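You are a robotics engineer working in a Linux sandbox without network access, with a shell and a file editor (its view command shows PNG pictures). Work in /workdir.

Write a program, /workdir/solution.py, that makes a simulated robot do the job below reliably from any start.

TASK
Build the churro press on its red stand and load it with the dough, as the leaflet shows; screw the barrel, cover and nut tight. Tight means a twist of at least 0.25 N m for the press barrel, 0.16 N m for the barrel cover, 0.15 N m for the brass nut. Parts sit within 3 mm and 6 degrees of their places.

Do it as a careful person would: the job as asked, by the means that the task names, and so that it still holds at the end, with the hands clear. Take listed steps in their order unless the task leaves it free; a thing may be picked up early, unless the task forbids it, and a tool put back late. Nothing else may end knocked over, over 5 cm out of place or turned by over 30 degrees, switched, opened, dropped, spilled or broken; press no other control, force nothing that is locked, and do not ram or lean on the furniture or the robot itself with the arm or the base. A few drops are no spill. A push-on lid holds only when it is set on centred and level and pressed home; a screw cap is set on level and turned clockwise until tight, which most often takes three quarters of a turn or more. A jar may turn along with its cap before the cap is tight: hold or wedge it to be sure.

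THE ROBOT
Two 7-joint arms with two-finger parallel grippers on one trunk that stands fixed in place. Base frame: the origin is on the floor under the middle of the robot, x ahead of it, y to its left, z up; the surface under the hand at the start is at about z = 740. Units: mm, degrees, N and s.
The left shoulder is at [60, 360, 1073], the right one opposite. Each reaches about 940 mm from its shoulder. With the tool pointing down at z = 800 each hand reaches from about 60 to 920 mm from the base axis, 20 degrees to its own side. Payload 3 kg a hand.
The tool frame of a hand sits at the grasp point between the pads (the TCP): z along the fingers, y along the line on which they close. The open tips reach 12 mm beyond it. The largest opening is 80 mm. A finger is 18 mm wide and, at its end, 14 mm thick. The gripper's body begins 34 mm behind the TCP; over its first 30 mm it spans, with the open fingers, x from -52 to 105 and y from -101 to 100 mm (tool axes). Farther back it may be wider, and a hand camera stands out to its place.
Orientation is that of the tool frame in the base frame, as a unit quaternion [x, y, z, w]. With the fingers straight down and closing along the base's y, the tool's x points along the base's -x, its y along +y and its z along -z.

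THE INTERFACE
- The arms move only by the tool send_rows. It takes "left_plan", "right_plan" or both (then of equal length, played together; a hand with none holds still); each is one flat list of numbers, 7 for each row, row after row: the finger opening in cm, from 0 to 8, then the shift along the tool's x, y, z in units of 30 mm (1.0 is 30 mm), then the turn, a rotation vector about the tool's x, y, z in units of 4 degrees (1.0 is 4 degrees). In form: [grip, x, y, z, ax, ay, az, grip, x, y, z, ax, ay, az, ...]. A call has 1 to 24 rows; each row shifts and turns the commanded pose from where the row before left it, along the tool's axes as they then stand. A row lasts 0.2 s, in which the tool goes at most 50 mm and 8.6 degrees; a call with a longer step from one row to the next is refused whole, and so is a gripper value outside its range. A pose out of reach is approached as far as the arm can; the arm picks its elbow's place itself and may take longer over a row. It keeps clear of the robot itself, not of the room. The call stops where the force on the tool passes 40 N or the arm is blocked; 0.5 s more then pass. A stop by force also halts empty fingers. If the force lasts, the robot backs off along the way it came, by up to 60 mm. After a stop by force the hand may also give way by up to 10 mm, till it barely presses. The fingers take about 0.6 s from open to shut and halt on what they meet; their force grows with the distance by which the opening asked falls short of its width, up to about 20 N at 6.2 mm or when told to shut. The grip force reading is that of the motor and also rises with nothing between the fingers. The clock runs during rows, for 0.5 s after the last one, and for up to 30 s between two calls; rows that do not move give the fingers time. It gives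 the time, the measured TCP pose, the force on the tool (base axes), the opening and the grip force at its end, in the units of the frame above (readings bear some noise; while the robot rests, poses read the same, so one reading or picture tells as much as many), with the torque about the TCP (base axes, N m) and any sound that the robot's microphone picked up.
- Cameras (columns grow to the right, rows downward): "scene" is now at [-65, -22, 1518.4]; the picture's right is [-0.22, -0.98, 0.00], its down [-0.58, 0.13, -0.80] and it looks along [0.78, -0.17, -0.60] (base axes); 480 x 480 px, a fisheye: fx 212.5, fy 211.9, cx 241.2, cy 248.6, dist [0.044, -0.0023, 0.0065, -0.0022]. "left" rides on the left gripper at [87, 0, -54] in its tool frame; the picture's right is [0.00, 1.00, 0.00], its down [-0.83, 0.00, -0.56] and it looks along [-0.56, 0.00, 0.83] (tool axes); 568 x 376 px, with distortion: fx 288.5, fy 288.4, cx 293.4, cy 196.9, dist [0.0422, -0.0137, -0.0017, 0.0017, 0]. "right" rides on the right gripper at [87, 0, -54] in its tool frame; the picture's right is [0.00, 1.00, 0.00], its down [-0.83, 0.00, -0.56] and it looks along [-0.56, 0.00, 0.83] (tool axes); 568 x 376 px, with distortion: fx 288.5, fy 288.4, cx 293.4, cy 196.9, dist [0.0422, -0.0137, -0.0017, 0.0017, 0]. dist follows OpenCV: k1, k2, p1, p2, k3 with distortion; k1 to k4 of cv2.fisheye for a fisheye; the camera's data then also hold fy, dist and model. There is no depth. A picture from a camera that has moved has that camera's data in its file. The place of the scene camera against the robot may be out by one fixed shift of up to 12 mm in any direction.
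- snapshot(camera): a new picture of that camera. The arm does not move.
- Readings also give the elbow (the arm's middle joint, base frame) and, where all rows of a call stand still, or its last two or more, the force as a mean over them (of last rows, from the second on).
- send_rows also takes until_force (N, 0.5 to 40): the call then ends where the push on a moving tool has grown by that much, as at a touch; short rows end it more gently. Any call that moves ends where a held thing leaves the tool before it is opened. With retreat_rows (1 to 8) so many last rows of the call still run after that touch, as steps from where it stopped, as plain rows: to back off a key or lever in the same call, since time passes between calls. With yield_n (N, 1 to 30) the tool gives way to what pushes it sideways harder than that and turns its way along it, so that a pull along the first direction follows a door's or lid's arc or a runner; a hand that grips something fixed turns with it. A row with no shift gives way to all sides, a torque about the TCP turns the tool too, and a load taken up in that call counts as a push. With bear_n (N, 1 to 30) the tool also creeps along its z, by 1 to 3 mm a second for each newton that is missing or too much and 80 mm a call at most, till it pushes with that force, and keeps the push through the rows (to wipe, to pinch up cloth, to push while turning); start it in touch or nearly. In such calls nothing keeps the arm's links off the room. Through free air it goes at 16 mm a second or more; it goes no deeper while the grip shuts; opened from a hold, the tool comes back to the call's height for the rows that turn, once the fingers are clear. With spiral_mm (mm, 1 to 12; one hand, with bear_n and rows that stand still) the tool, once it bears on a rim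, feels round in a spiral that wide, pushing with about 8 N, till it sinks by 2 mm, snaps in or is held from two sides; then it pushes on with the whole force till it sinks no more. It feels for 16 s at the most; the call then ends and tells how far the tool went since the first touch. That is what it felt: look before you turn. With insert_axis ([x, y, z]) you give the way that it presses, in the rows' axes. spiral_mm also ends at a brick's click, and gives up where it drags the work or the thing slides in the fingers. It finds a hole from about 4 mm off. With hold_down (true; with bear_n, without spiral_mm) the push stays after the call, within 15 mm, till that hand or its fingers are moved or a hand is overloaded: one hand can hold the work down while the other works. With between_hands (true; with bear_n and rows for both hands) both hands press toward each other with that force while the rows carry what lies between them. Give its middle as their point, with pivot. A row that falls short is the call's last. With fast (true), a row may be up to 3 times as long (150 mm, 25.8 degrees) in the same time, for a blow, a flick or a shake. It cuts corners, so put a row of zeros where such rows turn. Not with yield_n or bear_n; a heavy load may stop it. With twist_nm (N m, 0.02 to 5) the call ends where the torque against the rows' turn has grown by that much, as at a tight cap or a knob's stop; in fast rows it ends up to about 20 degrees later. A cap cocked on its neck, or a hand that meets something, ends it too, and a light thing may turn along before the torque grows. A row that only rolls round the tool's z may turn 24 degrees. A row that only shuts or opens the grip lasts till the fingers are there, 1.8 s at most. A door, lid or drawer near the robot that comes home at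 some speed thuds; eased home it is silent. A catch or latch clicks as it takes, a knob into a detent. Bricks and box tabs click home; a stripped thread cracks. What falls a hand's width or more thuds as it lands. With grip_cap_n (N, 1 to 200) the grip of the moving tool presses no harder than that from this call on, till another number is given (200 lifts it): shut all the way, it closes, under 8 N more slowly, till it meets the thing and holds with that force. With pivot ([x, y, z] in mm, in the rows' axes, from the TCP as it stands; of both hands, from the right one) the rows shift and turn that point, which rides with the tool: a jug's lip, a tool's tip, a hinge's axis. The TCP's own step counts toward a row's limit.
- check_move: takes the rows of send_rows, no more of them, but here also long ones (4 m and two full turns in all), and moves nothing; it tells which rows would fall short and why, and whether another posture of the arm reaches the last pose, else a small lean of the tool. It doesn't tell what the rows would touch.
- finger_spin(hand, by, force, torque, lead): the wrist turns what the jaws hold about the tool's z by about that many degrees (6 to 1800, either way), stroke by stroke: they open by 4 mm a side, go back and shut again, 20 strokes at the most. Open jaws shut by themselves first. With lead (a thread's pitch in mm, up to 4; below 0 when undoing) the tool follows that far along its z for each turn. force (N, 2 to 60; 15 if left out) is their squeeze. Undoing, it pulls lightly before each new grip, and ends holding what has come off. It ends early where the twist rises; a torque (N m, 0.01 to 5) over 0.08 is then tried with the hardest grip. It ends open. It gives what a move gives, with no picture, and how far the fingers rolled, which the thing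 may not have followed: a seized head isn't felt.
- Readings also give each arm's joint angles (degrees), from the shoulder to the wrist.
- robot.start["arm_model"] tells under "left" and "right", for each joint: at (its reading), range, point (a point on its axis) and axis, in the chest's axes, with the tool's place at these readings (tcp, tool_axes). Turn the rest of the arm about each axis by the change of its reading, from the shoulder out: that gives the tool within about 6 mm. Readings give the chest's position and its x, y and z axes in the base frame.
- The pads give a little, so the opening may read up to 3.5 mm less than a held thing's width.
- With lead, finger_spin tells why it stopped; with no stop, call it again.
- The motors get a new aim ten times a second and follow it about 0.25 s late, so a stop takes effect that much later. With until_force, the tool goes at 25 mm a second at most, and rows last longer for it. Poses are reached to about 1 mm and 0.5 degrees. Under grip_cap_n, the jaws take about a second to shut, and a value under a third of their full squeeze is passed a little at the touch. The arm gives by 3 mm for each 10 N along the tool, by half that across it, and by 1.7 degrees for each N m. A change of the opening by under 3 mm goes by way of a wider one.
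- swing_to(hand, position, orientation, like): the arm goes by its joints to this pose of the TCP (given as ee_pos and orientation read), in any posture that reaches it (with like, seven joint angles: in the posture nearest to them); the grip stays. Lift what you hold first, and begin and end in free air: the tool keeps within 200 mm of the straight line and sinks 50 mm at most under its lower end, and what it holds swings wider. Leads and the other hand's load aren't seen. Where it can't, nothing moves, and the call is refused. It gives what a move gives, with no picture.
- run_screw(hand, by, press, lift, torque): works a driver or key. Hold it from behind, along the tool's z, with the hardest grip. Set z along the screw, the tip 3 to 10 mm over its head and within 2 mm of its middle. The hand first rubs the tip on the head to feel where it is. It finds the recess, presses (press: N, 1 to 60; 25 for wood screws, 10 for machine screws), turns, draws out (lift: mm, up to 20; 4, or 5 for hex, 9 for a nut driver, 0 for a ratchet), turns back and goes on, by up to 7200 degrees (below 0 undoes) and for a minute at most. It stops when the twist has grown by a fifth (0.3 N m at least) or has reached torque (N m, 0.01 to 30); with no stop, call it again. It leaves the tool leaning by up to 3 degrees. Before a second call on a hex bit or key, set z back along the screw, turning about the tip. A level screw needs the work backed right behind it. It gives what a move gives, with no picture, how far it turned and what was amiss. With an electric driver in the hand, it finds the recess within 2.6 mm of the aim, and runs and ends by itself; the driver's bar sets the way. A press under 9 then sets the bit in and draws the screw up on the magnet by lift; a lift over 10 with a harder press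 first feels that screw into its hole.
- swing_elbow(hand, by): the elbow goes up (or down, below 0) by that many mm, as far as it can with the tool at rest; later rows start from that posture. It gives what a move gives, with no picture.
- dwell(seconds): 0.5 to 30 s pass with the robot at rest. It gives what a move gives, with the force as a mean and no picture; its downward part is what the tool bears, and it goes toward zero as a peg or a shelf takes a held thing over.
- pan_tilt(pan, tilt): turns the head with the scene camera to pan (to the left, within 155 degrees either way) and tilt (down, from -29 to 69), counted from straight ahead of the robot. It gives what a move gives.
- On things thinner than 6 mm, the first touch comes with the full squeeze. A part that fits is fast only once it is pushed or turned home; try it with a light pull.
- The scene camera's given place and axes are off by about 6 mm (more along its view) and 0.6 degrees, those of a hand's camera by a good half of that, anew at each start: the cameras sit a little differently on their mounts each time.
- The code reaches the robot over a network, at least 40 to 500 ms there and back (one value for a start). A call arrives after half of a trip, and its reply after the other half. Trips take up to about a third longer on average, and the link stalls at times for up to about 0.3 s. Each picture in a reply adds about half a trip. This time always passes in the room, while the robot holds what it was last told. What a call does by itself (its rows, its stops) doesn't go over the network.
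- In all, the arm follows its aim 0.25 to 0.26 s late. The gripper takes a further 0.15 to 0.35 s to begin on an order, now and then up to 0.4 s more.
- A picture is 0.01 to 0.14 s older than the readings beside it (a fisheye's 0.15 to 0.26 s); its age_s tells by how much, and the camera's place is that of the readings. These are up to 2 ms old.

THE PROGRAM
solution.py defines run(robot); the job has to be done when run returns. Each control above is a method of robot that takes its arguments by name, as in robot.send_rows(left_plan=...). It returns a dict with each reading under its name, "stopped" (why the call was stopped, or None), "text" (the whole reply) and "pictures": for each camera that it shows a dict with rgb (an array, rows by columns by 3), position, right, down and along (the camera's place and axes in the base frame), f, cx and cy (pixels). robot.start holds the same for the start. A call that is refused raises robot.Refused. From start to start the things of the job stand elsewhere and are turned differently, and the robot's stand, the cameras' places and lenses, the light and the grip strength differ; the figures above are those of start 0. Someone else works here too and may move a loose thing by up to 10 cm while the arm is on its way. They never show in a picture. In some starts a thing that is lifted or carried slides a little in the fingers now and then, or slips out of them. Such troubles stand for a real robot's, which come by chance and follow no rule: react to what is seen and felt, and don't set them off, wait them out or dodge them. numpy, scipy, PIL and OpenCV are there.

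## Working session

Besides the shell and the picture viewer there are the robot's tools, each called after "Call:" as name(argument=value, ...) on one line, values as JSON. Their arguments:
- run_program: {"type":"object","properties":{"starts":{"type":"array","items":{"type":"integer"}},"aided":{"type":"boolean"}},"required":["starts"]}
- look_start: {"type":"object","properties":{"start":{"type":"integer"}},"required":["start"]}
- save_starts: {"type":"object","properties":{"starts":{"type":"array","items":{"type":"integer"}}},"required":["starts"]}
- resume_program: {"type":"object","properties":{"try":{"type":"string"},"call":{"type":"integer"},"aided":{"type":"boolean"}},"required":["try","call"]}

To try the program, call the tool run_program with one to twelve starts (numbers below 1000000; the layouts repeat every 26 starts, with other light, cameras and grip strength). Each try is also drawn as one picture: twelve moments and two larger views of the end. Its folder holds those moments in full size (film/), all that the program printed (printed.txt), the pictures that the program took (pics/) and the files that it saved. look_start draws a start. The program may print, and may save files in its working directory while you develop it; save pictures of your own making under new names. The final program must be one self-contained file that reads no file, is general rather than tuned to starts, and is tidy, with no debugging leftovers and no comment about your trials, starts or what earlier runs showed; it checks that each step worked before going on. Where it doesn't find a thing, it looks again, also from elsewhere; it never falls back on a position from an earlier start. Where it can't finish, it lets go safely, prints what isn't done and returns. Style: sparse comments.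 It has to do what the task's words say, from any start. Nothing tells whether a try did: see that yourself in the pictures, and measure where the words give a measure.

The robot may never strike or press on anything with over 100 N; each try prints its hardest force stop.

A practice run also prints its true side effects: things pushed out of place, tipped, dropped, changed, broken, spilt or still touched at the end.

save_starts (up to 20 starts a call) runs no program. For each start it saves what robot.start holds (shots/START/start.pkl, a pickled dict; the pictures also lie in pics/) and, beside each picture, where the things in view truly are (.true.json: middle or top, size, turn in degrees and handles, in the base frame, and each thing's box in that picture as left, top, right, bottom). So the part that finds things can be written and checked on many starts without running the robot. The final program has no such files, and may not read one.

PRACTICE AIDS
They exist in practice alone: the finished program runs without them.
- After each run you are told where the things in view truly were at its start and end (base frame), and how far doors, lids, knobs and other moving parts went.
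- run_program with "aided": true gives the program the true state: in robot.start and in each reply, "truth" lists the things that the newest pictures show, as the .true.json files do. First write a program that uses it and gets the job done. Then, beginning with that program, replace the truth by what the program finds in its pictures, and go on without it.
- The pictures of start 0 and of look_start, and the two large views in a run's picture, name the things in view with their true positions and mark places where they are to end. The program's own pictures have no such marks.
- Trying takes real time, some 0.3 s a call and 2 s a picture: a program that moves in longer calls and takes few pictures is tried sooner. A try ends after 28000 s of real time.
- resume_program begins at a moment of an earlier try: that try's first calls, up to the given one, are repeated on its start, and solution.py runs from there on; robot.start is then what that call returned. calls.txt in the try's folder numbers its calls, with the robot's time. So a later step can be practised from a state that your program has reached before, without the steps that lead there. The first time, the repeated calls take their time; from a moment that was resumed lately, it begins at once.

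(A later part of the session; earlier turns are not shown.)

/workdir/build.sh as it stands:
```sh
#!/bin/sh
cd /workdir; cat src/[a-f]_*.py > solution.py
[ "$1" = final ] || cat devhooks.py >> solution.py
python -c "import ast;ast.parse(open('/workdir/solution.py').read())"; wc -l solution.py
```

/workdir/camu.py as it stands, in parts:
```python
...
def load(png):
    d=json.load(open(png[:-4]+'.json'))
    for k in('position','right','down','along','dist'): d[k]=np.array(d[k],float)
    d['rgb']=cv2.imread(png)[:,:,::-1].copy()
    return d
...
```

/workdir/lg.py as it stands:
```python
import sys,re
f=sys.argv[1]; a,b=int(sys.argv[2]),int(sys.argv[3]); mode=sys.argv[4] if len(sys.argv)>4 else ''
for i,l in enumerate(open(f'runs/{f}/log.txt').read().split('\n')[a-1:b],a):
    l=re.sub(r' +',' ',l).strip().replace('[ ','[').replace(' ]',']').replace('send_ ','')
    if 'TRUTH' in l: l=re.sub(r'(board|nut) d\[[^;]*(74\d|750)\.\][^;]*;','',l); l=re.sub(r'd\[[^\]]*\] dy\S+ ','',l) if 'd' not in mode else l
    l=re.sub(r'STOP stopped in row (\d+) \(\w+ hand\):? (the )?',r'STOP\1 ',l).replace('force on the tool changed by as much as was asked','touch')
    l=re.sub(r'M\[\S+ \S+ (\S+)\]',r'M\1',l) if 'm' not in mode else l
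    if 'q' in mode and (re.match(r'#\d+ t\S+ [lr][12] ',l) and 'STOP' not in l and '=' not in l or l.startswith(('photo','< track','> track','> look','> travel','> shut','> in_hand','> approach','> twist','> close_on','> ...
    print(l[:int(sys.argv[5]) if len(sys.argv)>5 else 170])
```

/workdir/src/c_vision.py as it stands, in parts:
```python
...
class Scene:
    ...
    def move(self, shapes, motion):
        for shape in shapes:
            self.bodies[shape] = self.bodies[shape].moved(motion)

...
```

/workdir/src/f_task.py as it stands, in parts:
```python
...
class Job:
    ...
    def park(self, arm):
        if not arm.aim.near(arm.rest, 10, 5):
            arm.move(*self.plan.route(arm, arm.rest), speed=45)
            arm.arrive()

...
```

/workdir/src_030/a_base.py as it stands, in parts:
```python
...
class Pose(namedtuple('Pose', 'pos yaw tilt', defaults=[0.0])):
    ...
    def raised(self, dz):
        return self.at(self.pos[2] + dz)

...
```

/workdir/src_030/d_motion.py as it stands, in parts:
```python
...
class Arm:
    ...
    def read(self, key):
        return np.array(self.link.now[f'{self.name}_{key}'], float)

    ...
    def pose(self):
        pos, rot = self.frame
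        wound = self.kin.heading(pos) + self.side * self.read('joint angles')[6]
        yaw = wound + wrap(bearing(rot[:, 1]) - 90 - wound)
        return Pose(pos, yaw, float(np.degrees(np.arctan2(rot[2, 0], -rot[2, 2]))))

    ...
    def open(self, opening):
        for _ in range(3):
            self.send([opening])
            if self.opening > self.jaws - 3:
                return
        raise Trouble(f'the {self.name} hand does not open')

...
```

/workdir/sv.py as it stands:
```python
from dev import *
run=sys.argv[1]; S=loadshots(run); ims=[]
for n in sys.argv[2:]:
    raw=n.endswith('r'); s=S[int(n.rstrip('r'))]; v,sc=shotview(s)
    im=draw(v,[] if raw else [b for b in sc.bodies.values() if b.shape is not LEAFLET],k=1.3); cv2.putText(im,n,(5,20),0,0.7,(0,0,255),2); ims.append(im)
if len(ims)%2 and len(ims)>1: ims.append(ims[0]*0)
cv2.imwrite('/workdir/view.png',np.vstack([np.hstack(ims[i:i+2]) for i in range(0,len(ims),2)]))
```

```bash
cd /workdir && head -4 runs/032_start5/printed.txt | cut -c1-300; cat > solution.py <<'EOF'
import numpy as np
def show(r, tag):
    print(tag, r.get('time'), r.get('left_ee_pos'), r.get('left_joint angles'), r.get('left_force'), r.get('left_opening'), [l for l in r['text'].split('\n') if 'heard' in l or 'stop' in l])
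def look(robot):
    r = robot.snapshot(camera='left')
    print('   ', [(t['name'].split()[-1], t['centre'], t['tilt']) for t in r.get('truth') or [] if 'nut' in t['name']])
def run(robot):
    show(robot.start, 'start'); look(robot)
    rows = []
    for d in (5, 10.6, 17.6, 7.1, 0): rows += [3.67, 0, 0, -d / 30, 0, 0, 0]
    show(robot.send_rows(left_plan=rows), 'up'); look(robot)
    show(robot.dwell(seconds=1), 'dwell'); look(robot)
EOF
```

```text
start 753.3 [750.5, 11.0, 1019.6] [18.3, 50.0, 16.4, 51.6, -12.6, 79.7, -2.8] [-0.4, 0.7, -0.3] 36.4 []
    [('stand', [752.0, 11.0, 772.0], 0), ('collar', [752.0, 11.0, 799.0], 0), ('nozzle', [752.0, 12.0, 815.0], 0), ('ring', [752.0, 11.0, 801.0], 0), ('roll', [752.0, 11.0, 851.0], 0), ('plunger', [752.0, 11.0, 948.0], 0), ('handle', [752.0, 11.0, 995.0], 0), ('barrel', [752.0, 11.0, 861.0], 0), ('c
0 754.2 [751.2, 10.3, 1024.4] [18.6, 50.4, 16.4, 50.3, -12.6, 80.6, -2.9] [-0.1, 0.4, 0.9] 36.4 []
    [('stand', [752.0, 11.0, 772.0], 0), ('collar', [752.0, 11.0, 799.0], 0), ('nozzle', [752.0, 12.0, 815.0], 0), ('ring', [752.0, 11.0, 801.0], 0), ('roll', [752.0, 11.0, 851.0], 0), ('plunger', [752.0, 11.0, 948.0], 0), ('handle', [752.0, 11.0, 995.0], 0), ('barrel', [752.0, 11.0, 861.0], 0), ('c
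```

Call:
resume_program(try="031_start5", call=358, aided=true)

```text
start 5: the program ran to its end; ended at 757 s after 5 calls; force stops 0; side effects: none; picture: runs/033_start5/film.png
truly, at the start (base frame, mm): press stand middle [752.0, 11.0, 772.0], turned -114.0 degrees; nozzle collar middle [563.0, 102.0, 753.0], turned -50.0 degrees; star nozzle middle [405.0, 120.0, 747.0], turned 24.0 degrees; sealing ring middle [678.0, 478.0, 743.0], turned 143.0 degrees; dough roll middle [478.0, 444.0, 769.0], turned 53.0 degrees; press plunger middle [771.0, -138.0, 808.0], turned 116.0 degrees; wooden handle middle [714.0, -285.0, 747.0], turned -59.0 degrees; press barrel middle [546.0, 293.0, 797.0], turned 64.0 degrees; barrel cover middle [512.0, -142.0, 752.0], turned 33.0 degrees; brass nut middle [656.0, -380.0, 750.0], turned 11.0 degrees; dough board middle [660.0, 320.0, 746.0], turned -90.0 degrees
truly, at the end (base frame, mm): press stand middle [752.0, 11.0, 772.0], turned -114.0 degrees; nozzle collar middle [752.0, 11.0, 799.0], turned 65.0 degrees; sealing ring middle [752.0, 11.0, 801.0], turned 163.0 degrees; press plunger middle [752.0, 11.0, 948.0], turned -6.0 degrees; wooden handle middle [752.0, 11.0, 995.0], turned -8.0 degrees; press barrel middle [752.0, 11.0, 861.0], turned 108.0 degrees; barrel cover middle [752.0, 11.0, 921.0], turned 46.0 degrees; brass nut middle [752.0, 11.0, 1012.0], turned 32.0 degrees; churro press leaflet middle [957.0, 59.0, 873.0], turned -91.0 degrees; dough board middle [660.0, 320.0, 746.0], turned -90.0 degrees
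start 753.3 [750.5, 11.0, 1019.6] [18.3, 50.0, 16.4, 51.6, -12.6, 79.7, -2.8] [-0.4, 0.7, -0.3] 36.4 []
    [('nut', [752.0, 11.0, 1012.0], 0)]
up 755.0 [751.3, 11.4, 1059.1] [19.7, 51.8, 16.1, 42.5, -12.5, 86.8, -3.6] [-0.2, 0.6, -0.4] 36.4 []
    [('nut', [752.0, 11.0, 1012.0], 0)]
dwell 756.7 [751.3, 11.5, 1059.0] [19.7, 51.8, 16.1, 42.5, -12.5, 86.8, -3.6] [-0.2, -0.7, -0.2] 36.4 []
    [('nut', [752.0, 11.0, 1012.0], 0)]
```

```bash
cd /workdir && cat > solution.py <<'EOF'
import numpy as np
def show(r, tag):
    print(tag, r.get('time'), r.get('left_ee_pos'), [l for l in r['text'].split('\n') if 'heard' in l or 'stop' in l])
def look(robot):
    r = robot.snapshot(camera='left')
    print('   ', [(t['name'].split()[-1], t['centre'], t['tilt']) for t in r.get('truth') or [] if 'nut' in t['name']])
def run(robot):
    rows = []
    for d in (5, 10.6, 17.6, 7.1, 0): rows += [3.67, 0, 0, -d / 30, 0, 0, 0]
    show(robot.send_rows(left_plan=rows), 'up'); look(robot)
    for k in range(3):
        show(robot.dwell(seconds=6), 'dwell'); look(robot)
EOF
grep -n "^photo\|TRUTH" runs/031_start5/log.txt | head -0; sed -n 893,925p runs/031_start5/log.txt | cut -c1-330
```

```text
> recover brass nut
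 > free_hands
  > at_press [732.1 -35.3 995. ]
  < at_press True
  > let_go right 13 1.06e+03
   #368 t788.3 send_ r1 ([731.8 -35.2 994.4] y67.5 t-90.2) F[-0.2 -0.2 -0.7] M[-0.01 0.00 0.02] w13.0 
   #369 t790.1 send_ r6 ([ 732.7  -35.9 1061.1] y67.5 t-90.2) F[-0.1  0.9  1.9] M[0.01 0.00 0.02] w13.0 
 > at_press [ 751.2   10.9 1011. ]
 < at_press True
 > inspect brass nut
  > photographs right [([ 751.2   10.9 1090.8] y128.2 t0.0) ([ 751.2   10.9 1090.8] y28.2 t0.0) ([ 751.2   10.9 1090.8] y-71.8 t0.0)]
   > travel right ([ 751.2   10.9 1090.8] y128.2 t0.0)
   ! travel the right hand finds no clear way
   > travel right ([ 751.2   10.9 1090.8] y28.2 t0.0)
   ! travel the right hand finds no clear way
   > travel right ([ 751.2   10.9 1090.8] y-71.8 t0.0)
   ! travel the right hand finds no clear way
  > photographs left [([ 751.2   10.9 1090.8] y73.2 t0.0) ([ 751.2   10.9 1090.8] y-26.8 t0.0) ([ 751.2   10.9 1090.8] y-126.8 t0.0)]
   > travel left ([ 751.2   10.9 1090.8] y73.2 t0.0)
    #370 t794.8 send_ r20 ([ 448.6 -521.1 1100. ] y0.0 t-0.1) F[ 0.5 -0.6  0.2] M[0.00 -0.01 -0.03] w79.6 
    #371 t796.2 swing r ([ 450.2 -520.2 1100. ] y0.0 t-0.2) F[-0.2 -0.2 -0.1] M[-0.01 0.00 0.00] w79.6 j [-18. -23.  -4. 138.  -2.  65. -21.] 
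   ! travel the left hand finds no clear way
   > travel left ([ 751.2   10.9 1090.8] y-26.8 t0.0)
   ! travel the left hand finds no clear way
   > travel left ([ 751.2   10.9 1090.8] y-126.8 t0.0)
   ! travel the left hand finds no clear way
  > photographs right [([ 711.5  -10.4 1090.8] y113.2 t0.0) ([ 711.5  -10.4 1090.8] y28.2 t0.0) ([ 711.5  -10.4 1090.8] y-56.8 t0.0)]
   > travel right ([ 711.5  -10.4 1090.8] y113.2 t0.0)
    #372 t800.4 send_ r18 ([ 711.2  -10.  1089.3] y113.3 t0.1) F[-0.3  0.6  0.2] M[-0.01 -0.01 -0.02] w79.6 
    #373 t801.5 swing r ([ 711.3  -10.9 1090.5] y113.2 t0.1) F[-0.3 -0.6  0.5] M[0.04 0.02 -0.01] w79.6 j [ 24.  38.   8.  60.  -5.  82. -83.] 
   photo #374 right j [ 24.  38.   8.  60.  -5.  82. -83.]
   > travel right ([ 711.5  -10.4 1090.8] y28.2 t0.0)
    #375 t805.0 send_ r14 ([ 711.2  -10.5 1090.8] y28.1 t0.0) F[-0.8  0.7  0.3] M[0.01 0.00 -0.01] w79.6 
```

Call:
resume_program(try="031_start5", call=358, aided=true)

```text
start 5: the program ran to its end; ended at 775 s after 8 calls; force stops 0; side effects: none; picture: runs/034_start5/film.png
truly, at the start (base frame, mm): press stand middle [752.0, 11.0, 772.0], turned -114.0 degrees; nozzle collar middle [563.0, 102.0, 753.0], turned -50.0 degrees; star nozzle middle [405.0, 120.0, 747.0], turned 24.0 degrees; sealing ring middle [678.0, 478.0, 743.0], turned 143.0 degrees; dough roll middle [478.0, 444.0, 769.0], turned 53.0 degrees; press plunger middle [771.0, -138.0, 808.0], turned 116.0 degrees; wooden handle middle [714.0, -285.0, 747.0], turned -59.0 degrees; press barrel middle [546.0, 293.0, 797.0], turned 64.0 degrees; barrel cover middle [512.0, -142.0, 752.0], turned 33.0 degrees; brass nut middle [656.0, -380.0, 750.0], turned 11.0 degrees; dough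 board middle [660.0, 320.0, 746.0], turned -90.0 degrees
truly, at the end (base frame, mm): press stand middle [752.0, 11.0, 772.0], turned -114.0 degrees; nozzle collar middle [752.0, 11.0, 799.0], turned 65.0 degrees; sealing ring middle [752.0, 11.0, 801.0], turned 163.0 degrees; press plunger middle [752.0, 11.0, 948.0], turned -6.0 degrees; wooden handle middle [752.0, 11.0, 995.0], turned -8.0 degrees; press barrel middle [752.0, 11.0, 861.0], turned 108.0 degrees; barrel cover middle [752.0, 11.0, 921.0], turned 46.0 degrees; brass nut middle [752.0, 11.0, 1012.0], turned 32.0 degrees; churro press leaflet middle [957.0, 59.0, 873.0], turned -91.0 degrees; dough board middle [660.0, 320.0, 746.0], turned -90.0 degrees
up 754.9 [751.3, 11.4, 1059.2] []
    [('nut', [752.0, 11.0, 1012.0], 0)]
dwell 761.6 [751.4, 11.5, 1059.1] []
    [('nut', [752.0, 11.0, 1012.0], 0)]
dwell 768.2 [751.4, 11.5, 1059.1] []
    [('nut', [752.0, 11.0, 1012.0], 0)]
dwell 774.9 [751.3, 11.5, 1059.1] []
    [('nut', [752.0, 11.0, 1012.0], 0)]
```

```bash
cd /workdir && export OMP_NUM_THREADS=1 && python - <<'EOF'
from dev import *
for run in ('031_start5','024_start5'):
    S=pickle.load(open(f'runs/{run}/shots.pkl','rb'))
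    for s in S:
        if 325<s['n']<380: print(run,s['n'],[(t['name'].split()[-1],t['centre'],t['yaw'],t['tilt']) for t in s['truth'] if t['name'].split()[-1] in ('collar','nut','handle','plunger','cover','barrel','roll')])
EOF
python sv.py 031_start5 355r 357r
```

```text
031_start5 328 [('collar', [752.0, 11.0, 799.0], 65.0, 0), ('roll', [751.0, 14.0, 851.0], 67.0, 0), ('plunger', [751.0, 11.0, 948.0], 107.0, 0), ('handle', [751.0, 11.0, 995.0], 101.0, 0), ('barrel', [752.0, 11.0, 861.0], 109.0, 0), ('cover', [752.0, 11.0, 921.0], 46.0, 0), ('nut', [751.0, 11.0, 1017.0], -145.0, 0)]
031_start5 355 [('collar', [752.0, 11.0, 799.0], 66.0, 0), ('roll', [750.0, 14.0, 851.0], 64.0, 0), ('plunger', [751.0, 11.0, 950.0], -14.0, 1), ('handle', [751.0, 10.0, 997.0], -20.0, 1), ('barrel', [751.0, 11.0, 861.0], 111.0, 0), ('cover', [751.0, 11.0, 921.0], 48.0, 0), ('nut', [752.0, 10.0, 1019.0], -143.0, 1)]
031_start5 357 [('collar', [752.0, 11.0, 799.0], 66.0, 0), ('roll', [750.0, 13.0, 851.0], 64.0, 0), ('plunger', [751.0, 11.0, 951.0], -108.0, 0), ('handle', [751.0, 11.0, 998.0], -112.0, 0), ('barrel', [752.0, 11.0, 861.0], 111.0, 0), ('cover', [752.0, 11.0, 921.0], 48.0, 0), ('nut', [751.0, 11.0, 1019.0], 123.0, 0)]
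031_start5 374 [('collar', [660.0, 137.0, 771.0], -62.0, 83), ('roll', [709.0, 165.0, 774.0], -65.0, 83), ('plunger', [795.0, 213.0, 791.0], -159.0, 81), ('handle', [839.0, 238.0, 800.0], -148.0, 75), ('barrel', [713.0, 167.0, 778.0], -56.0, 83), ('cover', [765.0, 196.0, 785.0], -65.0, 83), ('nut', [854.0, 247.0, 802.0], 112.0, 81)]
031_start5 377 [('collar', [660.0, 137.0, 771.0], -62.0, 83), ('roll', [709.0, 165.0, 774.0], -65.0, 83), ('plunger', [795.0, 213.0, 791.0], -159.0, 81), ('handle', [839.0, 238.0, 800.0], -148.0, 75), ('barrel', [713.0, 167.0, 778.0], -56.0, 83), ('cover', [765.0, 196.0, 785.0], -65.0, 83), ('nut', [854.0, 247.0, 802.0], 112.0, 81)]
024_start5 331 [('collar', [752.0, 11.0, 799.0], 65.0, 0), ('roll', [752.0, 14.0, 851.0], 42.0, 0), ('plunger', [751.0, 10.0, 948.0], 110.0, 0), ('handle', [751.0, 10.0, 995.0], 105.0, 0), ('barrel', [752.0, 11.0, 861.0], 106.0, 0), ('cover', [752.0, 11.0, 921.0], 43.0, 0), ('nut', [751.0, 10.0, 1017.0], -144.0, 0)]
024_start5 360 [('collar', [752.0, 11.0, 799.0], 66.0, 1), ('roll', [753.0, 13.0, 851.0], 41.0, 1), ('plunger', [752.0, 10.0, 949.0], 152.0, 1), ('handle', [752.0, 10.0, 996.0], 149.0, 1), ('barrel', [752.0, 10.0, 861.0], 107.0, 1), ('cover', [753.0, 10.0, 921.0], 44.0, 1), ('nut', [751.0, 10.0, 1018.0], -142.0, 1)]
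024_start5 362 [('collar', [752.0, 11.0, 799.0], 66.0, 0), ('roll', [753.0, 13.0, 851.0], 41.0, 0), ('plunger', [751.0, 11.0, 950.0], 68.0, 1), ('handle', [751.0, 11.0, 997.0], 67.0, 1), ('barrel', [752.0, 11.0, 861.0], 107.0, 0), ('cover', [752.0, 11.0, 921.0], 44.0, 0), ('nut', [751.0, 11.0, 1019.0], 134.0, 1)]
024_start5 378 [('collar', [651.0, 0.0, 770.0], 159.0, 90), ('roll', [629.0, -54.0, 767.0], 159.0, 90), ('plunger', [594.0, -145.0, 769.0], 158.0, 92), ('handle', [575.0, -192.0, 766.0], 158.0, 92), ('barrel', [628.0, -57.0, 770.0], 159.0, 90), ('cover', [607.0, -113.0, 770.0], 159.0, 90), ('nut', [568.0, -210.0, 766.0], 153.0, 92)]
```

View /workdir/view.png

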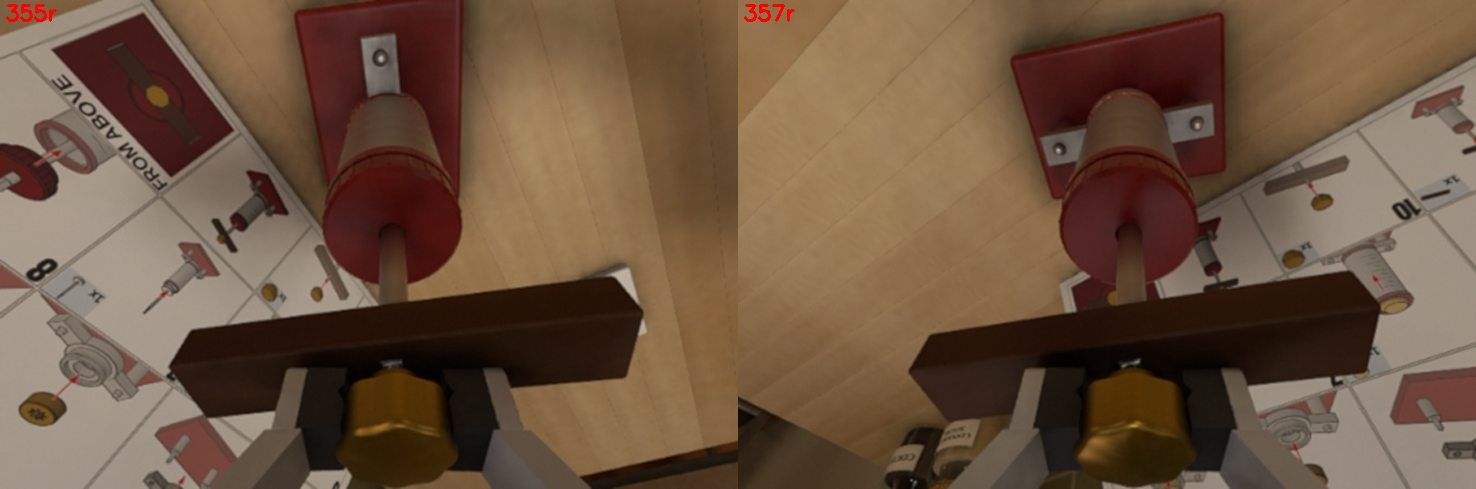

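```bash
cd /workdir && cat > solution.py <<'EOF'
import numpy as np
def show(r, tag):
    print(tag, r.get('time'), r.get('left_ee_pos'), [l for l in r['text'].split('\n') if 'heard' in l or 'stop' in l])
def look(robot):
    r = robot.snapshot(camera='scene')
    print('   ', [(t['name'].split()[-1], t['centre'], t['tilt']) for t in r.get('truth') or [] if 'collar' in t['name']])
def run(robot):
    show(robot.dwell(seconds=9.5), 'dwell')
    rows = []
    for d in (5, 10.6, 17.6, 7.1, 0): rows += [3.67, 0, 0, -d / 30, 0, 0, 0]
    show(robot.send_rows(left_plan=rows), 'up'); look(robot)
    for k in (1, -1, 1):
        show(robot.send_rows(left_plan=[3.67, 1.2 * k, 0, 0, 0, 0, 0] * 6), 'away'); look(robot)
EOF
```

```text
(no output)
```

Call:
resume_program(try="031_start5", call=358, aided=true)

```text
start 5: the program ran to its end; ended at 771 s after 9 calls; force stops 0; side effects: none; picture: runs/035_start5/film.png
truly, at the start (base frame, mm): press stand middle [752.0, 11.0, 772.0], turned -114.0 degrees; nozzle collar middle [563.0, 102.0, 753.0], turned -50.0 degrees; star nozzle middle [405.0, 120.0, 747.0], turned 24.0 degrees; sealing ring middle [678.0, 478.0, 743.0], turned 143.0 degrees; dough roll middle [478.0, 444.0, 769.0], turned 53.0 degrees; press plunger middle [771.0, -138.0, 808.0], turned 116.0 degrees; wooden handle middle [714.0, -285.0, 747.0], turned -59.0 degrees; press barrel middle [546.0, 293.0, 797.0], turned 64.0 degrees; barrel cover middle [512.0, -142.0, 752.0], turned 33.0 degrees; brass nut middle [656.0, -380.0, 750.0], turned 11.0 degrees; dough board middle [660.0, 320.0, 746.0], turned -90.0 degrees
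truly, at the end (base frame, mm): press stand middle [752.0, 11.0, 772.0], turned -114.0 degrees; nozzle collar middle [752.0, 11.0, 799.0], turned 65.0 degrees; sealing ring middle [752.0, 11.0, 801.0], turned 163.0 degrees; press plunger middle [752.0, 11.0, 948.0], turned -6.0 degrees; wooden handle middle [752.0, 11.0, 995.0], turned -8.0 degrees; press barrel middle [752.0, 11.0, 861.0], turned 108.0 degrees; barrel cover middle [752.0, 11.0, 921.0], turned 46.0 degrees; brass nut middle [752.0, 11.0, 1012.0], turned 32.0 degrees; dough board middle [660.0, 320.0, 746.0], turned -90.0 degrees
dwell 763.4 [750.5, 11.0, 1019.6] []
up 765.0 [751.2, 11.5, 1058.9] []
    [('collar', [752.0, 11.0, 799.0], 0)]
away 767.1 [573.1, 130.6, 1060.7] []
    [('collar', [752.0, 11.0, 799.0], 0)]
away 769.1 [750.3, 8.7, 1060.9] []
    [('collar', [752.0, 11.0, 799.0], 0)]
away 771.2 [572.7, 131.9, 1060.7] []
    [('collar', [752.0, 11.0, 799.0], 0)]
```

```bash
cd /workdir && ./build.sh && cat >> solution.py <<'EOF'

_lg = Job.let_go
def _peek(self, arm, tag):
    r = self.link('snapshot', camera=arm.name)
    print(tag, self.link.now['time'], arm.pose.pos.round(1), arm.read('force'), arm.opening, [(t['name'].split()[-1], t['centre'], t['yaw'], t['tilt']) for t in r.get('truth') or [] if t['name'].split()[-1] in ('collar', 'plunger', 'nut', 'handle')])
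def _let_go(self, arm, opening, height):
    if NUT not in self.scene.mounted:
        return _lg(self, arm, opening, height)
    _peek(self, arm, 'shut')
    arm.open(opening)
    _peek(self, arm, 'open')
    for d in (5, 10, 10, 15):
        arm.move(arm.aim.raised(d)); _peek(self, arm, d)
    self.link('dwell', seconds=2); _peek(self, arm, 'dwell')
    self.park(arm)
    r = self.link('snapshot', camera='scene')
    print([(t['name'].split()[-1], t['centre'], t['tilt']) for t in r.get('truth') or [] if 'collar' in t['name']])
    raise SystemError
Job.let_go = _let_go
EOF
```

```text
2058 solution.py
```

Call:
run_program(starts=[5], aided=true)

```text
start 5: the program ran to its end; ended at 747 s after 382 calls; force stops 0; side effects: none; picture: runs/036_start5/film.png
truly, at the start (base frame, mm): press stand middle [752.0, 11.0, 772.0], turned -114.0 degrees; nozzle collar middle [563.0, 102.0, 753.0], turned -50.0 degrees; star nozzle middle [405.0, 120.0, 747.0], turned 24.0 degrees; sealing ring middle [678.0, 478.0, 743.0], turned 143.0 degrees; dough roll middle [478.0, 444.0, 769.0], turned 53.0 degrees; press plunger middle [771.0, -138.0, 808.0], turned 116.0 degrees; wooden handle middle [714.0, -285.0, 747.0], turned -59.0 degrees; press barrel middle [546.0, 293.0, 797.0], turned 64.0 degrees; barrel cover middle [512.0, -142.0, 752.0], turned 33.0 degrees; brass nut middle [656.0, -380.0, 750.0], turned 11.0 degrees; dough board middle [660.0, 320.0, 746.0], turned -90.0 degrees
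truly, at the end (base frame, mm): press stand middle [752.0, 11.0, 772.0], turned -114.0 degrees; nozzle collar middle [751.0, 10.0, 799.0], turned -115.0 degrees; sealing ring middle [752.0, 9.0, 801.0], turned 142.0 degrees; press plunger middle [751.0, 9.0, 948.0], turned 113.0 degrees; wooden handle middle [751.0, 10.0, 995.0], turned 16.0 degrees; press barrel middle [751.0, 10.0, 861.0], turned -115.0 degrees; barrel cover middle [751.0, 10.0, 921.0], turned 47.0 degrees
nozzle collar: the nozzle collar is not where it was
shut 733.1 [ 750.9    9.3 1025.1] [1.  0.3 0.8] 25.2 [('collar', [751.0, 10.0, 799.0], -115.0, 0), ('plunger', [750.0, 10.0, 948.0], 113.0, 0), ('handle', [750.0, 10.0, 995.0], 16.0, 0), ('nut', [750.0, 10.0, 1017.0], 126.0, 0)]
open 735.2 [ 749.6    9.5 1025.1] [ 0.2 -1.4 -0.6] 38.3 [('collar', [751.0, 10.0, 799.0], -115.0, 0), ('plunger', [751.0, 9.0, 948.0], 113.0, 0), ('handle', [751.0, 10.0, 995.0], 16.0, 0), ('nut', [751.0, 10.0, 1017.0], 126.0, 0)]
5 736.0 [ 750.7    9.6 1030.2] [ 0.3 -0.6  0. ] 38.3 [('collar', [751.0, 10.0, 799.0], -115.0, 0), ('plunger', [751.0, 9.0, 948.0], 113.0, 0), ('handle', [751.0, 10.0, 995.0], 16.0, 0), ('nut', [751.0, 10.0, 1017.0], 126.0, 0)]
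10 736.9 [ 749.8   10.1 1040.2] [ 0.2 -0.3 -0.2] 38.3 [('collar', [751.0, 10.0, 799.0], -115.0, 0), ('plunger', [751.0, 9.0, 948.0], 113.0, 0), ('handle', [751.0, 10.0, 995.0], 16.0, 0), ('nut', [751.0, 10.0, 1017.0], 126.0, 0)]
10 737.8 [ 749.6   10.4 1050.5] [ 0.7  0.2 -0.7] 38.3 [('collar', [751.0, 10.0, 799.0], -115.0, 0), ('plunger', [751.0, 9.0, 948.0], 113.0, 0), ('handle', [751.0, 10.0, 995.0], 16.0, 0), ('nut', [751.0, 10.0, 1017.0], 126.0, 0)]
15 738.6 [ 749.9   10.6 1064.5] [0.7 0.2 0.1] 38.3 [('collar', [751.0, 10.0, 799.0], -115.0, 0), ('plunger', [751.0, 9.0, 948.0], 113.0, 0), ('handle', [751.0, 10.0, 995.0], 16.0, 0), ('nut', [751.0, 10.0, 1017.0], 126.0, 0)]
dwell 741.3 [ 749.9   10.4 1064.9] [0.  0.3 0.4] 38.3 [('collar', [751.0, 10.0, 799.0], -115.0, 0), ('plunger', [751.0, 9.0, 948.0], 113.0, 0), ('handle', [751.0, 10.0, 995.0], 16.0, 0), ('nut', [751.0, 10.0, 1017.0], 126.0, 0)]
[('collar', [751.0, 10.0, 799.0], 0)]
e "solution.py", line 1980, in g
    r = f(self, *a, **k)
  File "solution.py", line 1799, in screw
    move, turned = self.grip_to_turn(part, least), 0
                   ~~~~~~~~~~~~~~~~~^^^^^^^^^^^^^
  File "solution.py", line 1980, in g
    r = f(self, *a, **k)
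  File "solution.py", line 1774, in grip_to_turn
    self.clear_press()
    ~~~~~~~~~~~~~~~~^^
  File "solution.py", line 1980, in g
    r = f(self, *a, **k)
  File "solution.py", line 1795, in clear_press
    self.let_go(arm, max(arm.jaws, arm.opening + 13), self.scene.top + 40)
    ~~~~~~~~~~~^^^^^^^^^^^^^^^^^^^^^^^^^^^^^^^^^^^^^^^^^^^^^^^^^^^^^^^^^^^
  File "solution.py", line 2076, in _let_go
    raise SystemError
SystemError

t=747 calls=382 cpu=59
```

```bash
cd /workdir && N=$(grep -n "not where it was" runs/036_start5/log.txt | head -1 | cut -d: -f1); python lg.py 036_start5 $((N-28)) $((N+3)) d 230; grep -n "TRUTH" runs/036_start5/log.txt | grep collar | head -3 | cut -c1-300; echo; N=$(grep -n "> take nozzle collar" runs/031_start5/log.txt | head -1 | cut -d: -f1); python lg.py 031_start5 $((N-14)) $((N+22)) d 230
```

```text
#38 t77.5 swing l ([751.1 10.4 910.3] y-136.6 t0.1) F[0.5 0.1 -0.2] M0.00 w80.1 j [24. 53. 5. 61. -5. 66. -108.]
photo #39 left j [24. 53. 5. 61. -5. 66. -108.]
> travel left ([751.4 10.7 910.] y-46.8 t0.0)
#40 t81.0 l14 ([751.2 9.9 910.6] y-46.7 t0.2) F[0. -0.5 0.6] M0.01 w80.1
#41 t82.2 swing l ([751.4 10.3 909.9] y-46.8 t0.1) F[-0.8 -0.5 0.3] M0.01 w80.1 j [24. 53. 5. 61. -4. 66. -18.]
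photo #42 left j [24. 53. 5. 61. -4. 66. -18.]
> travel left ([751.4 10.7 910.] y43.2 t0.0)
#43 t85.7 l14 ([751.5 10.9 910.2] y43.3 t0.1) F[-0.2 1.1 0.6] M-0.01 w80.1
#44 t86.8 swing l ([751.5 11.1 910.] y43.3 t-0.0) F[-1.1 0.2 -0.1] M-0.04 w80.1 j [24. 53. 4. 61. -4. 66. 72.]
photo #45 left j [24. 53. 4. 61. -4. 66. 72.]
> calibrate []
> step nozzle collar
> make_room
> mount nozzle collar
> take nozzle collar
> approach nozzle collar
> travel right ([562.8 101.5 800.5] y-4.8 t0.0)
#46 t98.3 l16 ([448. 520.5 1099.4] y0.1 t-0.2) F[-0.1 -0.9 -0.4] M0.02 w80.1
#47 t99.3 swing l ([450.3 520.1 1099.9] y0.1 t-0.1) F[0.2 -0.1 0.1] M-0.02 w80.1 j [-16. -24. -6. 139. -3. 65. -20.]
#48 t103.5 r18 ([561.6 104.7 799.6] y-4.6 t0.1) F[-0.2 0.1 -0.5] M0.03 w70.8
#49 t104.6 swing r ([563.1 101.2 800.5] y-4.6 t0.1) F[0.5 -1.4 -0.4] M0.02 w70.8 j [37. 44. 7. 94. -7. 41. 51.]
> look right nozzle collar
photo #50 right j [37. 44. 7. 94. -7. 41. 51.]
> track nozzle collar
> find nozzle collar [] [[326.3 -135.]
[799.4 338.]]
< find False
< track False
! look the nozzle collar is not where it was
! approach the nozzle collar is not where it was
! take the nozzle collar is not where it was
! mount the nozzle collar is not where it was
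230:   TRUTH collar d[ 0.2  0.1 -0. ] dy-0 T[752.  10. 799.] y-114 t0; nut d[-0.3  1.4 -1. ] dy0 T[ 656. -380.  750.] y11 t0;
242:    TRUTH collar d[ 0.2  0.1 -0. ] dy-0 T[752.  10. 799.] y-114 t0; nut d[-0.3  1.4 -1. ] dy0 T[ 656. -380.  750.] y11 t0;
260:    TRUTH collar d[ 0.2 -0.2 -0. ] dy-0 T[752.  10. 799.] y-114 t0; nut d[-0.3  1.4 -1. ] dy0 T[ 656. -380.  750.] y11 t0;

#40 t86.1 swing l ([750.8 10.2 910.2] y-136.9 t0.1) F[0.8 -0.1 -0.4] M-0.01 w80.1 j [24. 53. 5. 61. -5. 66. -108.]
photo #41 left j [24. 53. 5. 61. -5. 66. -108.]
> travel left ([751.2 10.5 910.] y-46.8 t0.0)
#42 t89.8 l15 ([751.4 10.9 910.4] y-46.9 t0.0) F[0.2 -0.2 -0.4] M-0.02 w80.1
#43 t91.0 swing l ([751. 10.2 910.4] y-47.0 t0.0) F[-0.8 0.1 -0.4] M0.00 w80.1 j [24. 53. 4. 61. -4. 66. -18.]
photo #44 left j [24. 53. 4. 61. -4. 66. -18.]
> travel left ([751.2 10.5 910.] y43.2 t0.0)
#45 t94.5 l14 ([750.8 10.9 910.1] y43.4 t0.1) F[0.2 0.1 0.] M-0.01 w80.1
#46 t95.7 swing l ([751.2 10.4 910.3] y43.3 t-0.0) F[0.3 0.3 -1.3] M-0.02 w80.1 j [24. 53. 4. 61. -4. 66. 72.]
photo #47 left j [24. 53. 4. 61. -4. 66. 72.]
> calibrate []
> step nozzle collar
> make_room
> mount nozzle collar
> take nozzle collar
> approach nozzle collar
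> travel right ([562.8 101.4 800.5] y-4.7 t0.0)
#48 t107.4 l16 ([447.7 520.7 1099.7] y-0.1 t-0.2) F[-0.1 0.7 -0.6] M0.00 w80.1
#49 t108.5 swing l ([450.1 520.1 1100.2] y-0.1 t-0.1) F[-0.6 0. -0.7] M0.04 w80.1 j [-16. -24. -5. 138. -2. 65. -20.]
#50 t112.7 r18 ([560.8 104.8 799.8] y-4.7 t0.0) F[0.6 0.2 -0.1] M0.01 w71.1
#51 t113.8 swing r ([563.2 101. 801.1] y-4.7 t0.1) F[-0.5 -0.6 0.7] M-0.01 w71.1 j [37. 44. 6. 95. -7. 42. 51.]
> look right nozzle collar
photo #52 right j [37. 44. 6. 95. -7. 42. 51.]
> track nozzle collar
< track True
< approach Move(0.0 right ([562.6 101.8 765.5] y-4.7 t0.0) o71 None)
> close_on Move(0.0 right ([562.6 101.8 765.5] y-4.7 t0.0) o71 None) <nozzle collar [562.6 101.8 753.] y130 l0.0>
#53 t115.0 r1 ([563. 101.1 800.8] y-4.7 t0.0) F[-0.3 0.5 -0.4] M0.02 w71.1
#54 t117.2 r8 ([562.4 101.3 765.8] y-4.7 t0.1) F[0.9 0.5 0.4] M-0.02 w71.1 until_force=7
> shut right <nozzle collar [562.6 101.8 753.] y130 l0.0>
#55 t118.9 r1 ([562.4 101.3 765.8] y-4.6 t-0.0) F[0.9 -0.2 -0.3] M-0.01 w47.5
#56 t120.4 r5 ([562.9 102.8 801.2] y-4.7 t0.0) F[1.6 -0.2 -2.2] M0.02 w47.5
< take right
> insert right
> approach stand
> travel right ([751.3 10.4 848.8] y111.0 t-0.0)
#57 t124.9 r19 ([750.8 10.2 849.3] y110.8 t0.0) F[-0.2 0.6 -0.5] M0.01 w47.5
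```

```bash
cd /workdir && N=$(grep -n "> take nozzle collar" runs/031_start8/log.txt | head -1 | cut -d: -f1); python lg.py 031_start8 $((N+12)) $((N+150)) d 210
```

```text
#52 t109.3 l8 ([579.6 238.5 766.3] y47.2 t-0.0) F[0.7 0.5 -0.2] M-0.01 w72.0 until_force=7
> shut left <nozzle collar [580. 238.4 753.] y92 l0.0>
#53 t111.3 l1 ([579.6 238.5 766.3] y47.2 t-0.0) F[-0.7 1.2 2.1] M0.04 w47.4
#54 t112.9 l5 ([580. 239.6 800.6] y47.2 t-0.0) F[0.4 -0.3 -1.5] M-0.01 w47.4
< take left
> insert left
> approach stand
> travel left ([721.3 1. 849.3] y10.3 t-0.0)
#55 t116.3 l13 ([721.6 -0.8 850.8] y10.6 t-0.3) F[0.5 0.3 -1.1] M0.01 w47.1
#56 t117.3 swing l ([721.9 0.6 848.8] y10.6 t-0.2) F[-0.5 -0.4 -1.8] M0.02 w47.1 j [25. 52. 5. 72. -5. 56. 41.]
> look left stand
photo #57 left j [25. 52. 5. 72. -5. 56. 41.]
> track_press
< track_press True
TRUTH collar d[1.1 -0.4 1.5] dy-4 T[721. 1. 834.] y-120 t0; plunger d[0.9 -1.7 -0.2] dy0 T[869. -191. 808.] y12 t0; 
< approach Move(-0.1 left ([721.4 1. 812.3] y10.3 t-0.0) o60 None)
> lower Move(-0.1 left ([721.4 1. 812.3] y10.3 t-0.0) o60 None)
#58 t118.5 l1 ([722. 0.4 840.1] y10.6 t-0.3) F[-0.1 -0.4 -0.3] M0.02 w47.1
#59 t119.9 l16 ([721.8 0.6 832.3] y10.6 t-0.3) F[-1. 0.2 -0.6] M-0.02 w47.1 until_force=4 STOP4 touch; the commanded pose now li
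#60 t121.0 l14 ([721.7 0.7 832.3] y10.6 t-0.3) F[0. 0.6 -0.3] M0.03 w47.1 until_force=4 STOP3 touch; the commanded pose now li
#61 t128.8 l4 ([726.8 1. 825.5] y9.8 t1.5) F[1. 0. 0.9] M0.04 w47.1 bear_n=6 spiral_mm=3.5 the left tool went since the first touch: [5.0, 0.4, -6.8] STOP4 it sank and bears again, or is held from two sides; th
#62 t130.1 l12 ([727.8 0.4 824.9] y9.4 t1.4) F[1.6 1. 0.2] M0.01 w47.1 until_force=4 STOP3 touch; the commanded pose now li
#63 t131.1 l12 ([727.8 0.4 825.] y9.3 t1.2) F[0.7 -0.5 -2.5] M-0.03 w47.1 until_force=4 STOP2 touch; the commanded pose now li
#64 t139.5 l4 ([730.8 -2.8 814.3] y12.8 t1.6) F[-0.1 -1. 0.3] M0.01 w46.6 bear_n=6 spiral_mm=3.5 the left tool went since the first touch: [2.5, -2.8, -10.7] STOP4 it sank and bears again, or is held from two s
#65 t140.9 l6 ([730.7 -2.4 814.3] y12.7 t1.6) F[-0.8 -1.1 -0.9] M0.04 w46.6 until_force=4 STOP4 touch; the commanded pose now li
#66 t142.3 l6 ([730.7 -2.5 814.3] y12.7 t1.6) F[-0.2 0.9 0.2] M0.00 w46.6 until_force=4 STOP3 touch; the commanded pose now li
< lower True
> let_go left 60.5 862
#67 t143.3 l1 ([730.5 -3.6 814.2] y12.7 t1.6) F[0.6 0.4 0.2] M-0.01 w60.5
#68 t144.9 l5 ([731.1 -2. 861.1] y12.9 t1.5) F[0.6 0.6 -0.2] M-0.01 w60.5
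> check left nozzle collar
photo #69 left j [25. 54. 5. 66. -3. 61. 42.]
> track_press
< track_press True
> confirm nozzle collar []
< confirm False
> inspect nozzle collar
> photographs left [([721.8 1. 877.] y71.5 t0.0) ([721.8 1. 877.] y-28.5 t0.0) ([721.8 1. 877.] y-128.5 t0.0)]
> travel left ([721.8 1. 877.] y71.5 t0.0)
#70 t147.9 l10 ([721.9 1.2 877.5] y71.6 t0.3) F[0.2 0.3 0.5] M0.01 w79.3
#71 t149.1 swing l ([721.7 1. 876.9] y71.4 t-0.3) F[0.7 -0.7 0.1] M-0.02 w79.3 j [26. 50. 4. 72. -4. 58. 102.]
photo #72 left j [26. 50. 4. 72. -4. 58. 102.]
> travel left ([721.8 1. 877.] y-28.5 t0.0)
#73 t153.2 l16 ([721.7 0.7 876.6] y-28.4 t-0.2) F[-0.7 -0.5 -0.1] M0.01 w79.3
#74 t154.4 swing l ([722. 0.8 877.2] y-28.4 t-0.1) F[0.3 -0.1 -0.2] M0.04 w79.3 j [25. 50. 6. 72. -5. 58. 2.]
photo #75 left j [25. 50. 6. 72. -5. 58. 2.]
> travel left ([721.8 1. 877.] y-128.5 t0.0)
#76 t158.5 l16 ([722. 1.4 876.4] y-128.5 t-0.2) F[0.3 0.1 1.3] M-0.02 w79.3
#77 t159.8 swing l ([721.8 1.2 877.1] y-128.4 t-0.1) F[0.1 0.1 0.] M-0.01 w79.3 j [24. 50. 6. 72. -6. 59. -97.]
photo #78 left j [24. 50. 6. 72. -6. 59. -97.]
> track_press
< track_press True
> find_on_press nozzle collar []
< inspect False
TRUTH collar d[0.1 -0.9 0.1] dy0 T[731. -3. 799.] y-114 t3; plunger d[0.9 -1.7 -0.2] dy0 T[869. -191. 808.] y12 t0; 
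! check the nozzle collar does not show in its place
TRUTH collar d[0.1 -0.9 0.1] dy0 T[731. -3. 799.] y-114 t3; plunger d[0.9 -1.7 -0.2] dy0 T[869. -191. 808.] y12 t0; 
! insert the nozzle collar does not show in its place
! mount the nozzle collar does not show in its place
! step the nozzle collar does not show in its place
> recover nozzle collar
> free_hands
> at_press [721.8 1. 877.]
< at_press True
> let_go left 92.3 843
#79 t164.5 l1 ([721.6 1. 876.8] y-128.4 t-0.2) F[-0.8 1.1 0.] M-0.01 w79.3
#80 t165.6 l2 ([721.6 1.2 881.6] y-128.4 t-0.2) F[0.4 -0.3 0.] M-0.01 w79.3
> at_press [731.1 -3.9 799.1]
< at_press True
> inspect nozzle collar
> photographs left [([721.8 1. 877.] y71.5 t0.0) ([721.8 1. 877.] y-28.5 t0.0) ([721.8 1. 877.] y-128.5 t0.0)]
> travel left ([721.8 1. 877.] y71.5 t0.0)
#81 t171.0 l24 ([721.8 1.1 877.7] y46.5 t0.1) F[0.2 -0.3 0.3] M-0.02 w79.3
#82 t172.7 l5 ([722.2 1.5 876.4] y71.6 t0.1) F[-0.2 0.3 0.2] M-0.01 w79.3
#83 t174.1 swing l ([721.6 0.3 877.3] y71.4 t-0.2) F[-0.1 -0.2 -0.2] M0.00 w79.3 j [33. 50. -6. 71. 6. 59. 98.]
#84 t175.2 swing l ([721.5 1.1 876.8] y71.4 t-0.1) F[0.2 -0.4 -0.4] M0.02 w79.3 j [26. 50. 4. 72. -4. 59. 102.]
photo #85 left j [26. 50. 4. 72. -4. 59. 102.]
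> travel left ([721.8 1. 877.] y-28.5 t0.0)
#86 t179.3 l16 ([721.5 0.7 876.6] y-28.5 t-0.1) F[0.3 -0.3 0.9] M0.02 w79.3
#87 t180.6 swing l ([721.9 1.3 877.] y-28.5 t-0.0) F[0. -0.1 -0.1] M0.00 w79.3 j [25. 50. 5. 72. -4. 58. 2.]
photo #88 left j [25. 50. 5. 72. -4. 58. 2.]
> travel left ([721.8 1. 877.] y-128.5 t0.0)
#89 t184.7 l16 ([721.2 1.2 876.7] y-128.6 t-0.1) F[1. -0.4 -0.5] M-0.03 w79.3
#90 t186.0 swing l ([721.9 1. 876.7] y-128.6 t0.1) F[1. 1.2 0.1] M0.02 w79.3 j [24. 50. 6. 72. -6. 59. -97.]
photo #91 left j [24. 50. 6. 72. -6. 59. -97.]
> track_press
< track_press True
> find_on_press nozzle collar []
< inspect False
TRUTH collar d[0. -1. 0.4] dy0 T[731. -3. 799.] y-114 t3; plunger d[0.9 -1.7 -0.2] dy0 T[869. -191. 808.] y12 t0; 
> step nozzle collar
> make_room
> mount nozzle collar
> take nozzle collar
> approach nozzle collar
> travel left ([731.1 -4. 846.9] y-128.9 t0.0)
#92 t192.5 l1 ([730.5 -5. 847.4] y-129.1 t0.0) F[-0.5 0.6 -0.4] M-0.02 w71.6
#93 t193.3 swing l ([730.7 -3.5 846.5] y-129.1 t0.0) F[0. 0.3 -0.2] M0.01 w71.6 j [24. 55. 6. 67. -6. 58. -98.]
> look left nozzle collar
photo #94 left j [24. 55. 6. 67. -6. 58. -98.]
> track nozzle collar
< track True
TRUTH collar d[0.1 -1.1 0.4] dy0 T[731. -3. 799.] y-114 t3; plunger d[0.9 -1.7 -0.2] dy0 T[869. -191. 808.] y12 t0; 
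< approach Move(0.3 left ([731.1 -4.1 811.9] y-128.8 t0.0) o71 None)
> close_on Move(0.3 left ([731.1 -4.1 811.9] y-128.8 t0.0) o71 None) <nozzle collar [731.1 -4.1 799.4] y66 l3.3>
#95 t194.8 l1 ([730.7 -3.6 846.5] y-129.1 t0.0) F[1.1 0.1 -0.3] M-0.02 w71.6
#96 t197.0 l8 ([731.3 -4.1 811.6] y-129.1 t0.0) F[0.6 0.8 -0.6] M0.00 w71.6 until_force=7
> shut left <nozzle collar [731.1 -4.1 799.4] y66 l3.3>
#97 t199.0 l1 ([731.2 -4.6 812.] y-129.1 t0.0) F[0.3 1. -0.7] M0.04 w47.1
#98 t200.6 l5 ([730.8 -4.6 846.3] y-129.1 t0.1) F[0.7 0. -1.1] M0.00 w47.1
< take left
> insert left
> approach stand
> travel left ([721.5 0.8 848.6] y-139.9 t0.3)
#99 t202.5 l6 ([721.5 0.4 849.5] y-139.9 t0.3) F[-0.2 0.1 -0.7] M-0.03 w47.1
> look left stand
photo #100 left j [22. 52. 9. 72. -9. 56. -107.]
> track_press
< track_press True
TRUTH collar d[-0.2 -0.4 6.9] dy-4 T[722. 1. 830.] y-121 t8; plunger d[0.9 -1.7 -0.2] dy0 T[869. -191. 808.] y12 t0; 
< approach Move(-0.0 left ([721.3 1. 811.6] y-139.9 t0.3) o60 None)
> lower Move(-0.0 left ([721.3 1. 811.6] y-139.9 t0.3) o60 None)
#101 t203.7 l1 ([721.8 0.4 838.8] y-139.9 t0.2) F[0. -0.1 1.4] M-0.01 w47.1
#102 t204.9 l16 ([721.2 0.4 835.9] y-140.1 t0.3) F[1.1 -0.2 0.6] M-0.12 w47.1 until_force=4 STOP3 touch; the commanded pose now li
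#103 t206.0 l16 ([721.2 0.4 835.9] y-140.1 t0.3) F[0.5 -0.2 0.9] M-0.08 w47.1 until_force=4 STOP2 touch; the commanded pose now li
#104 t212.8 l4 ([721.9 2.1 818.2] y-140.4 t0.6) F[-0.1 0.6 0.1] M-0.04 w46.8 bear_n=6 spiral_mm=3.5 the left tool went since the first touch: [1.1, 1.6, -17.6] STOP4 it sank and bears again, or is held from two
#105 t214.2 l9 ([721.9 2.1 818.2] y-140.4 t0.7) F[0.2 0.9 0.8] M0.00 w46.8 until_force=4 STOP4 touch; the commanded pose now li
#106 t215.5 l9 ([721.9 2.1 818.2] y-140.4 t0.7) F[0.3 -0.6 -0.4] M-0.02 w46.8 until_force=4 STOP3 touch; the commanded pose now li
#107 t219.7 l4 ([721. 2.2 818.1] y-140.5 t1.0) F[2.1 -0.5 -1.] M0.09 w46.8 bear_n=6 spiral_mm=3.5 the left tool went since the first touch: [-1.3, 0.1, 0.0] STOP4 it sank and bears again, or is held from two si
< lower False
#108 t221.4 l5 ([720.9 3.1 841.6] y-140.5 t0.9) F[0.2 1.2 -20.1] M-0.01 w46.3
> approach stand
> travel left ([721.3 1. 848.6] y-139.9 t0.3)
#109 t222.2 l1 ([721.4 0.9 843.4] y-140.1 t0.3) F[0.2 -0.6 -17.4] M0.02 w46.3
#110 t223.2 swing l ([720.8 -0.4 844.8] y-140.1 t0.3) F[-1.7 -3.2 -14.4] M-0.06 w46.3 j [24. 53. 7. 72. -8. 56. -108.]
> look left stand
photo #111 left j [24. 53. 7. 72. -8. 56. -108.]
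> track_press
< track_press True
```

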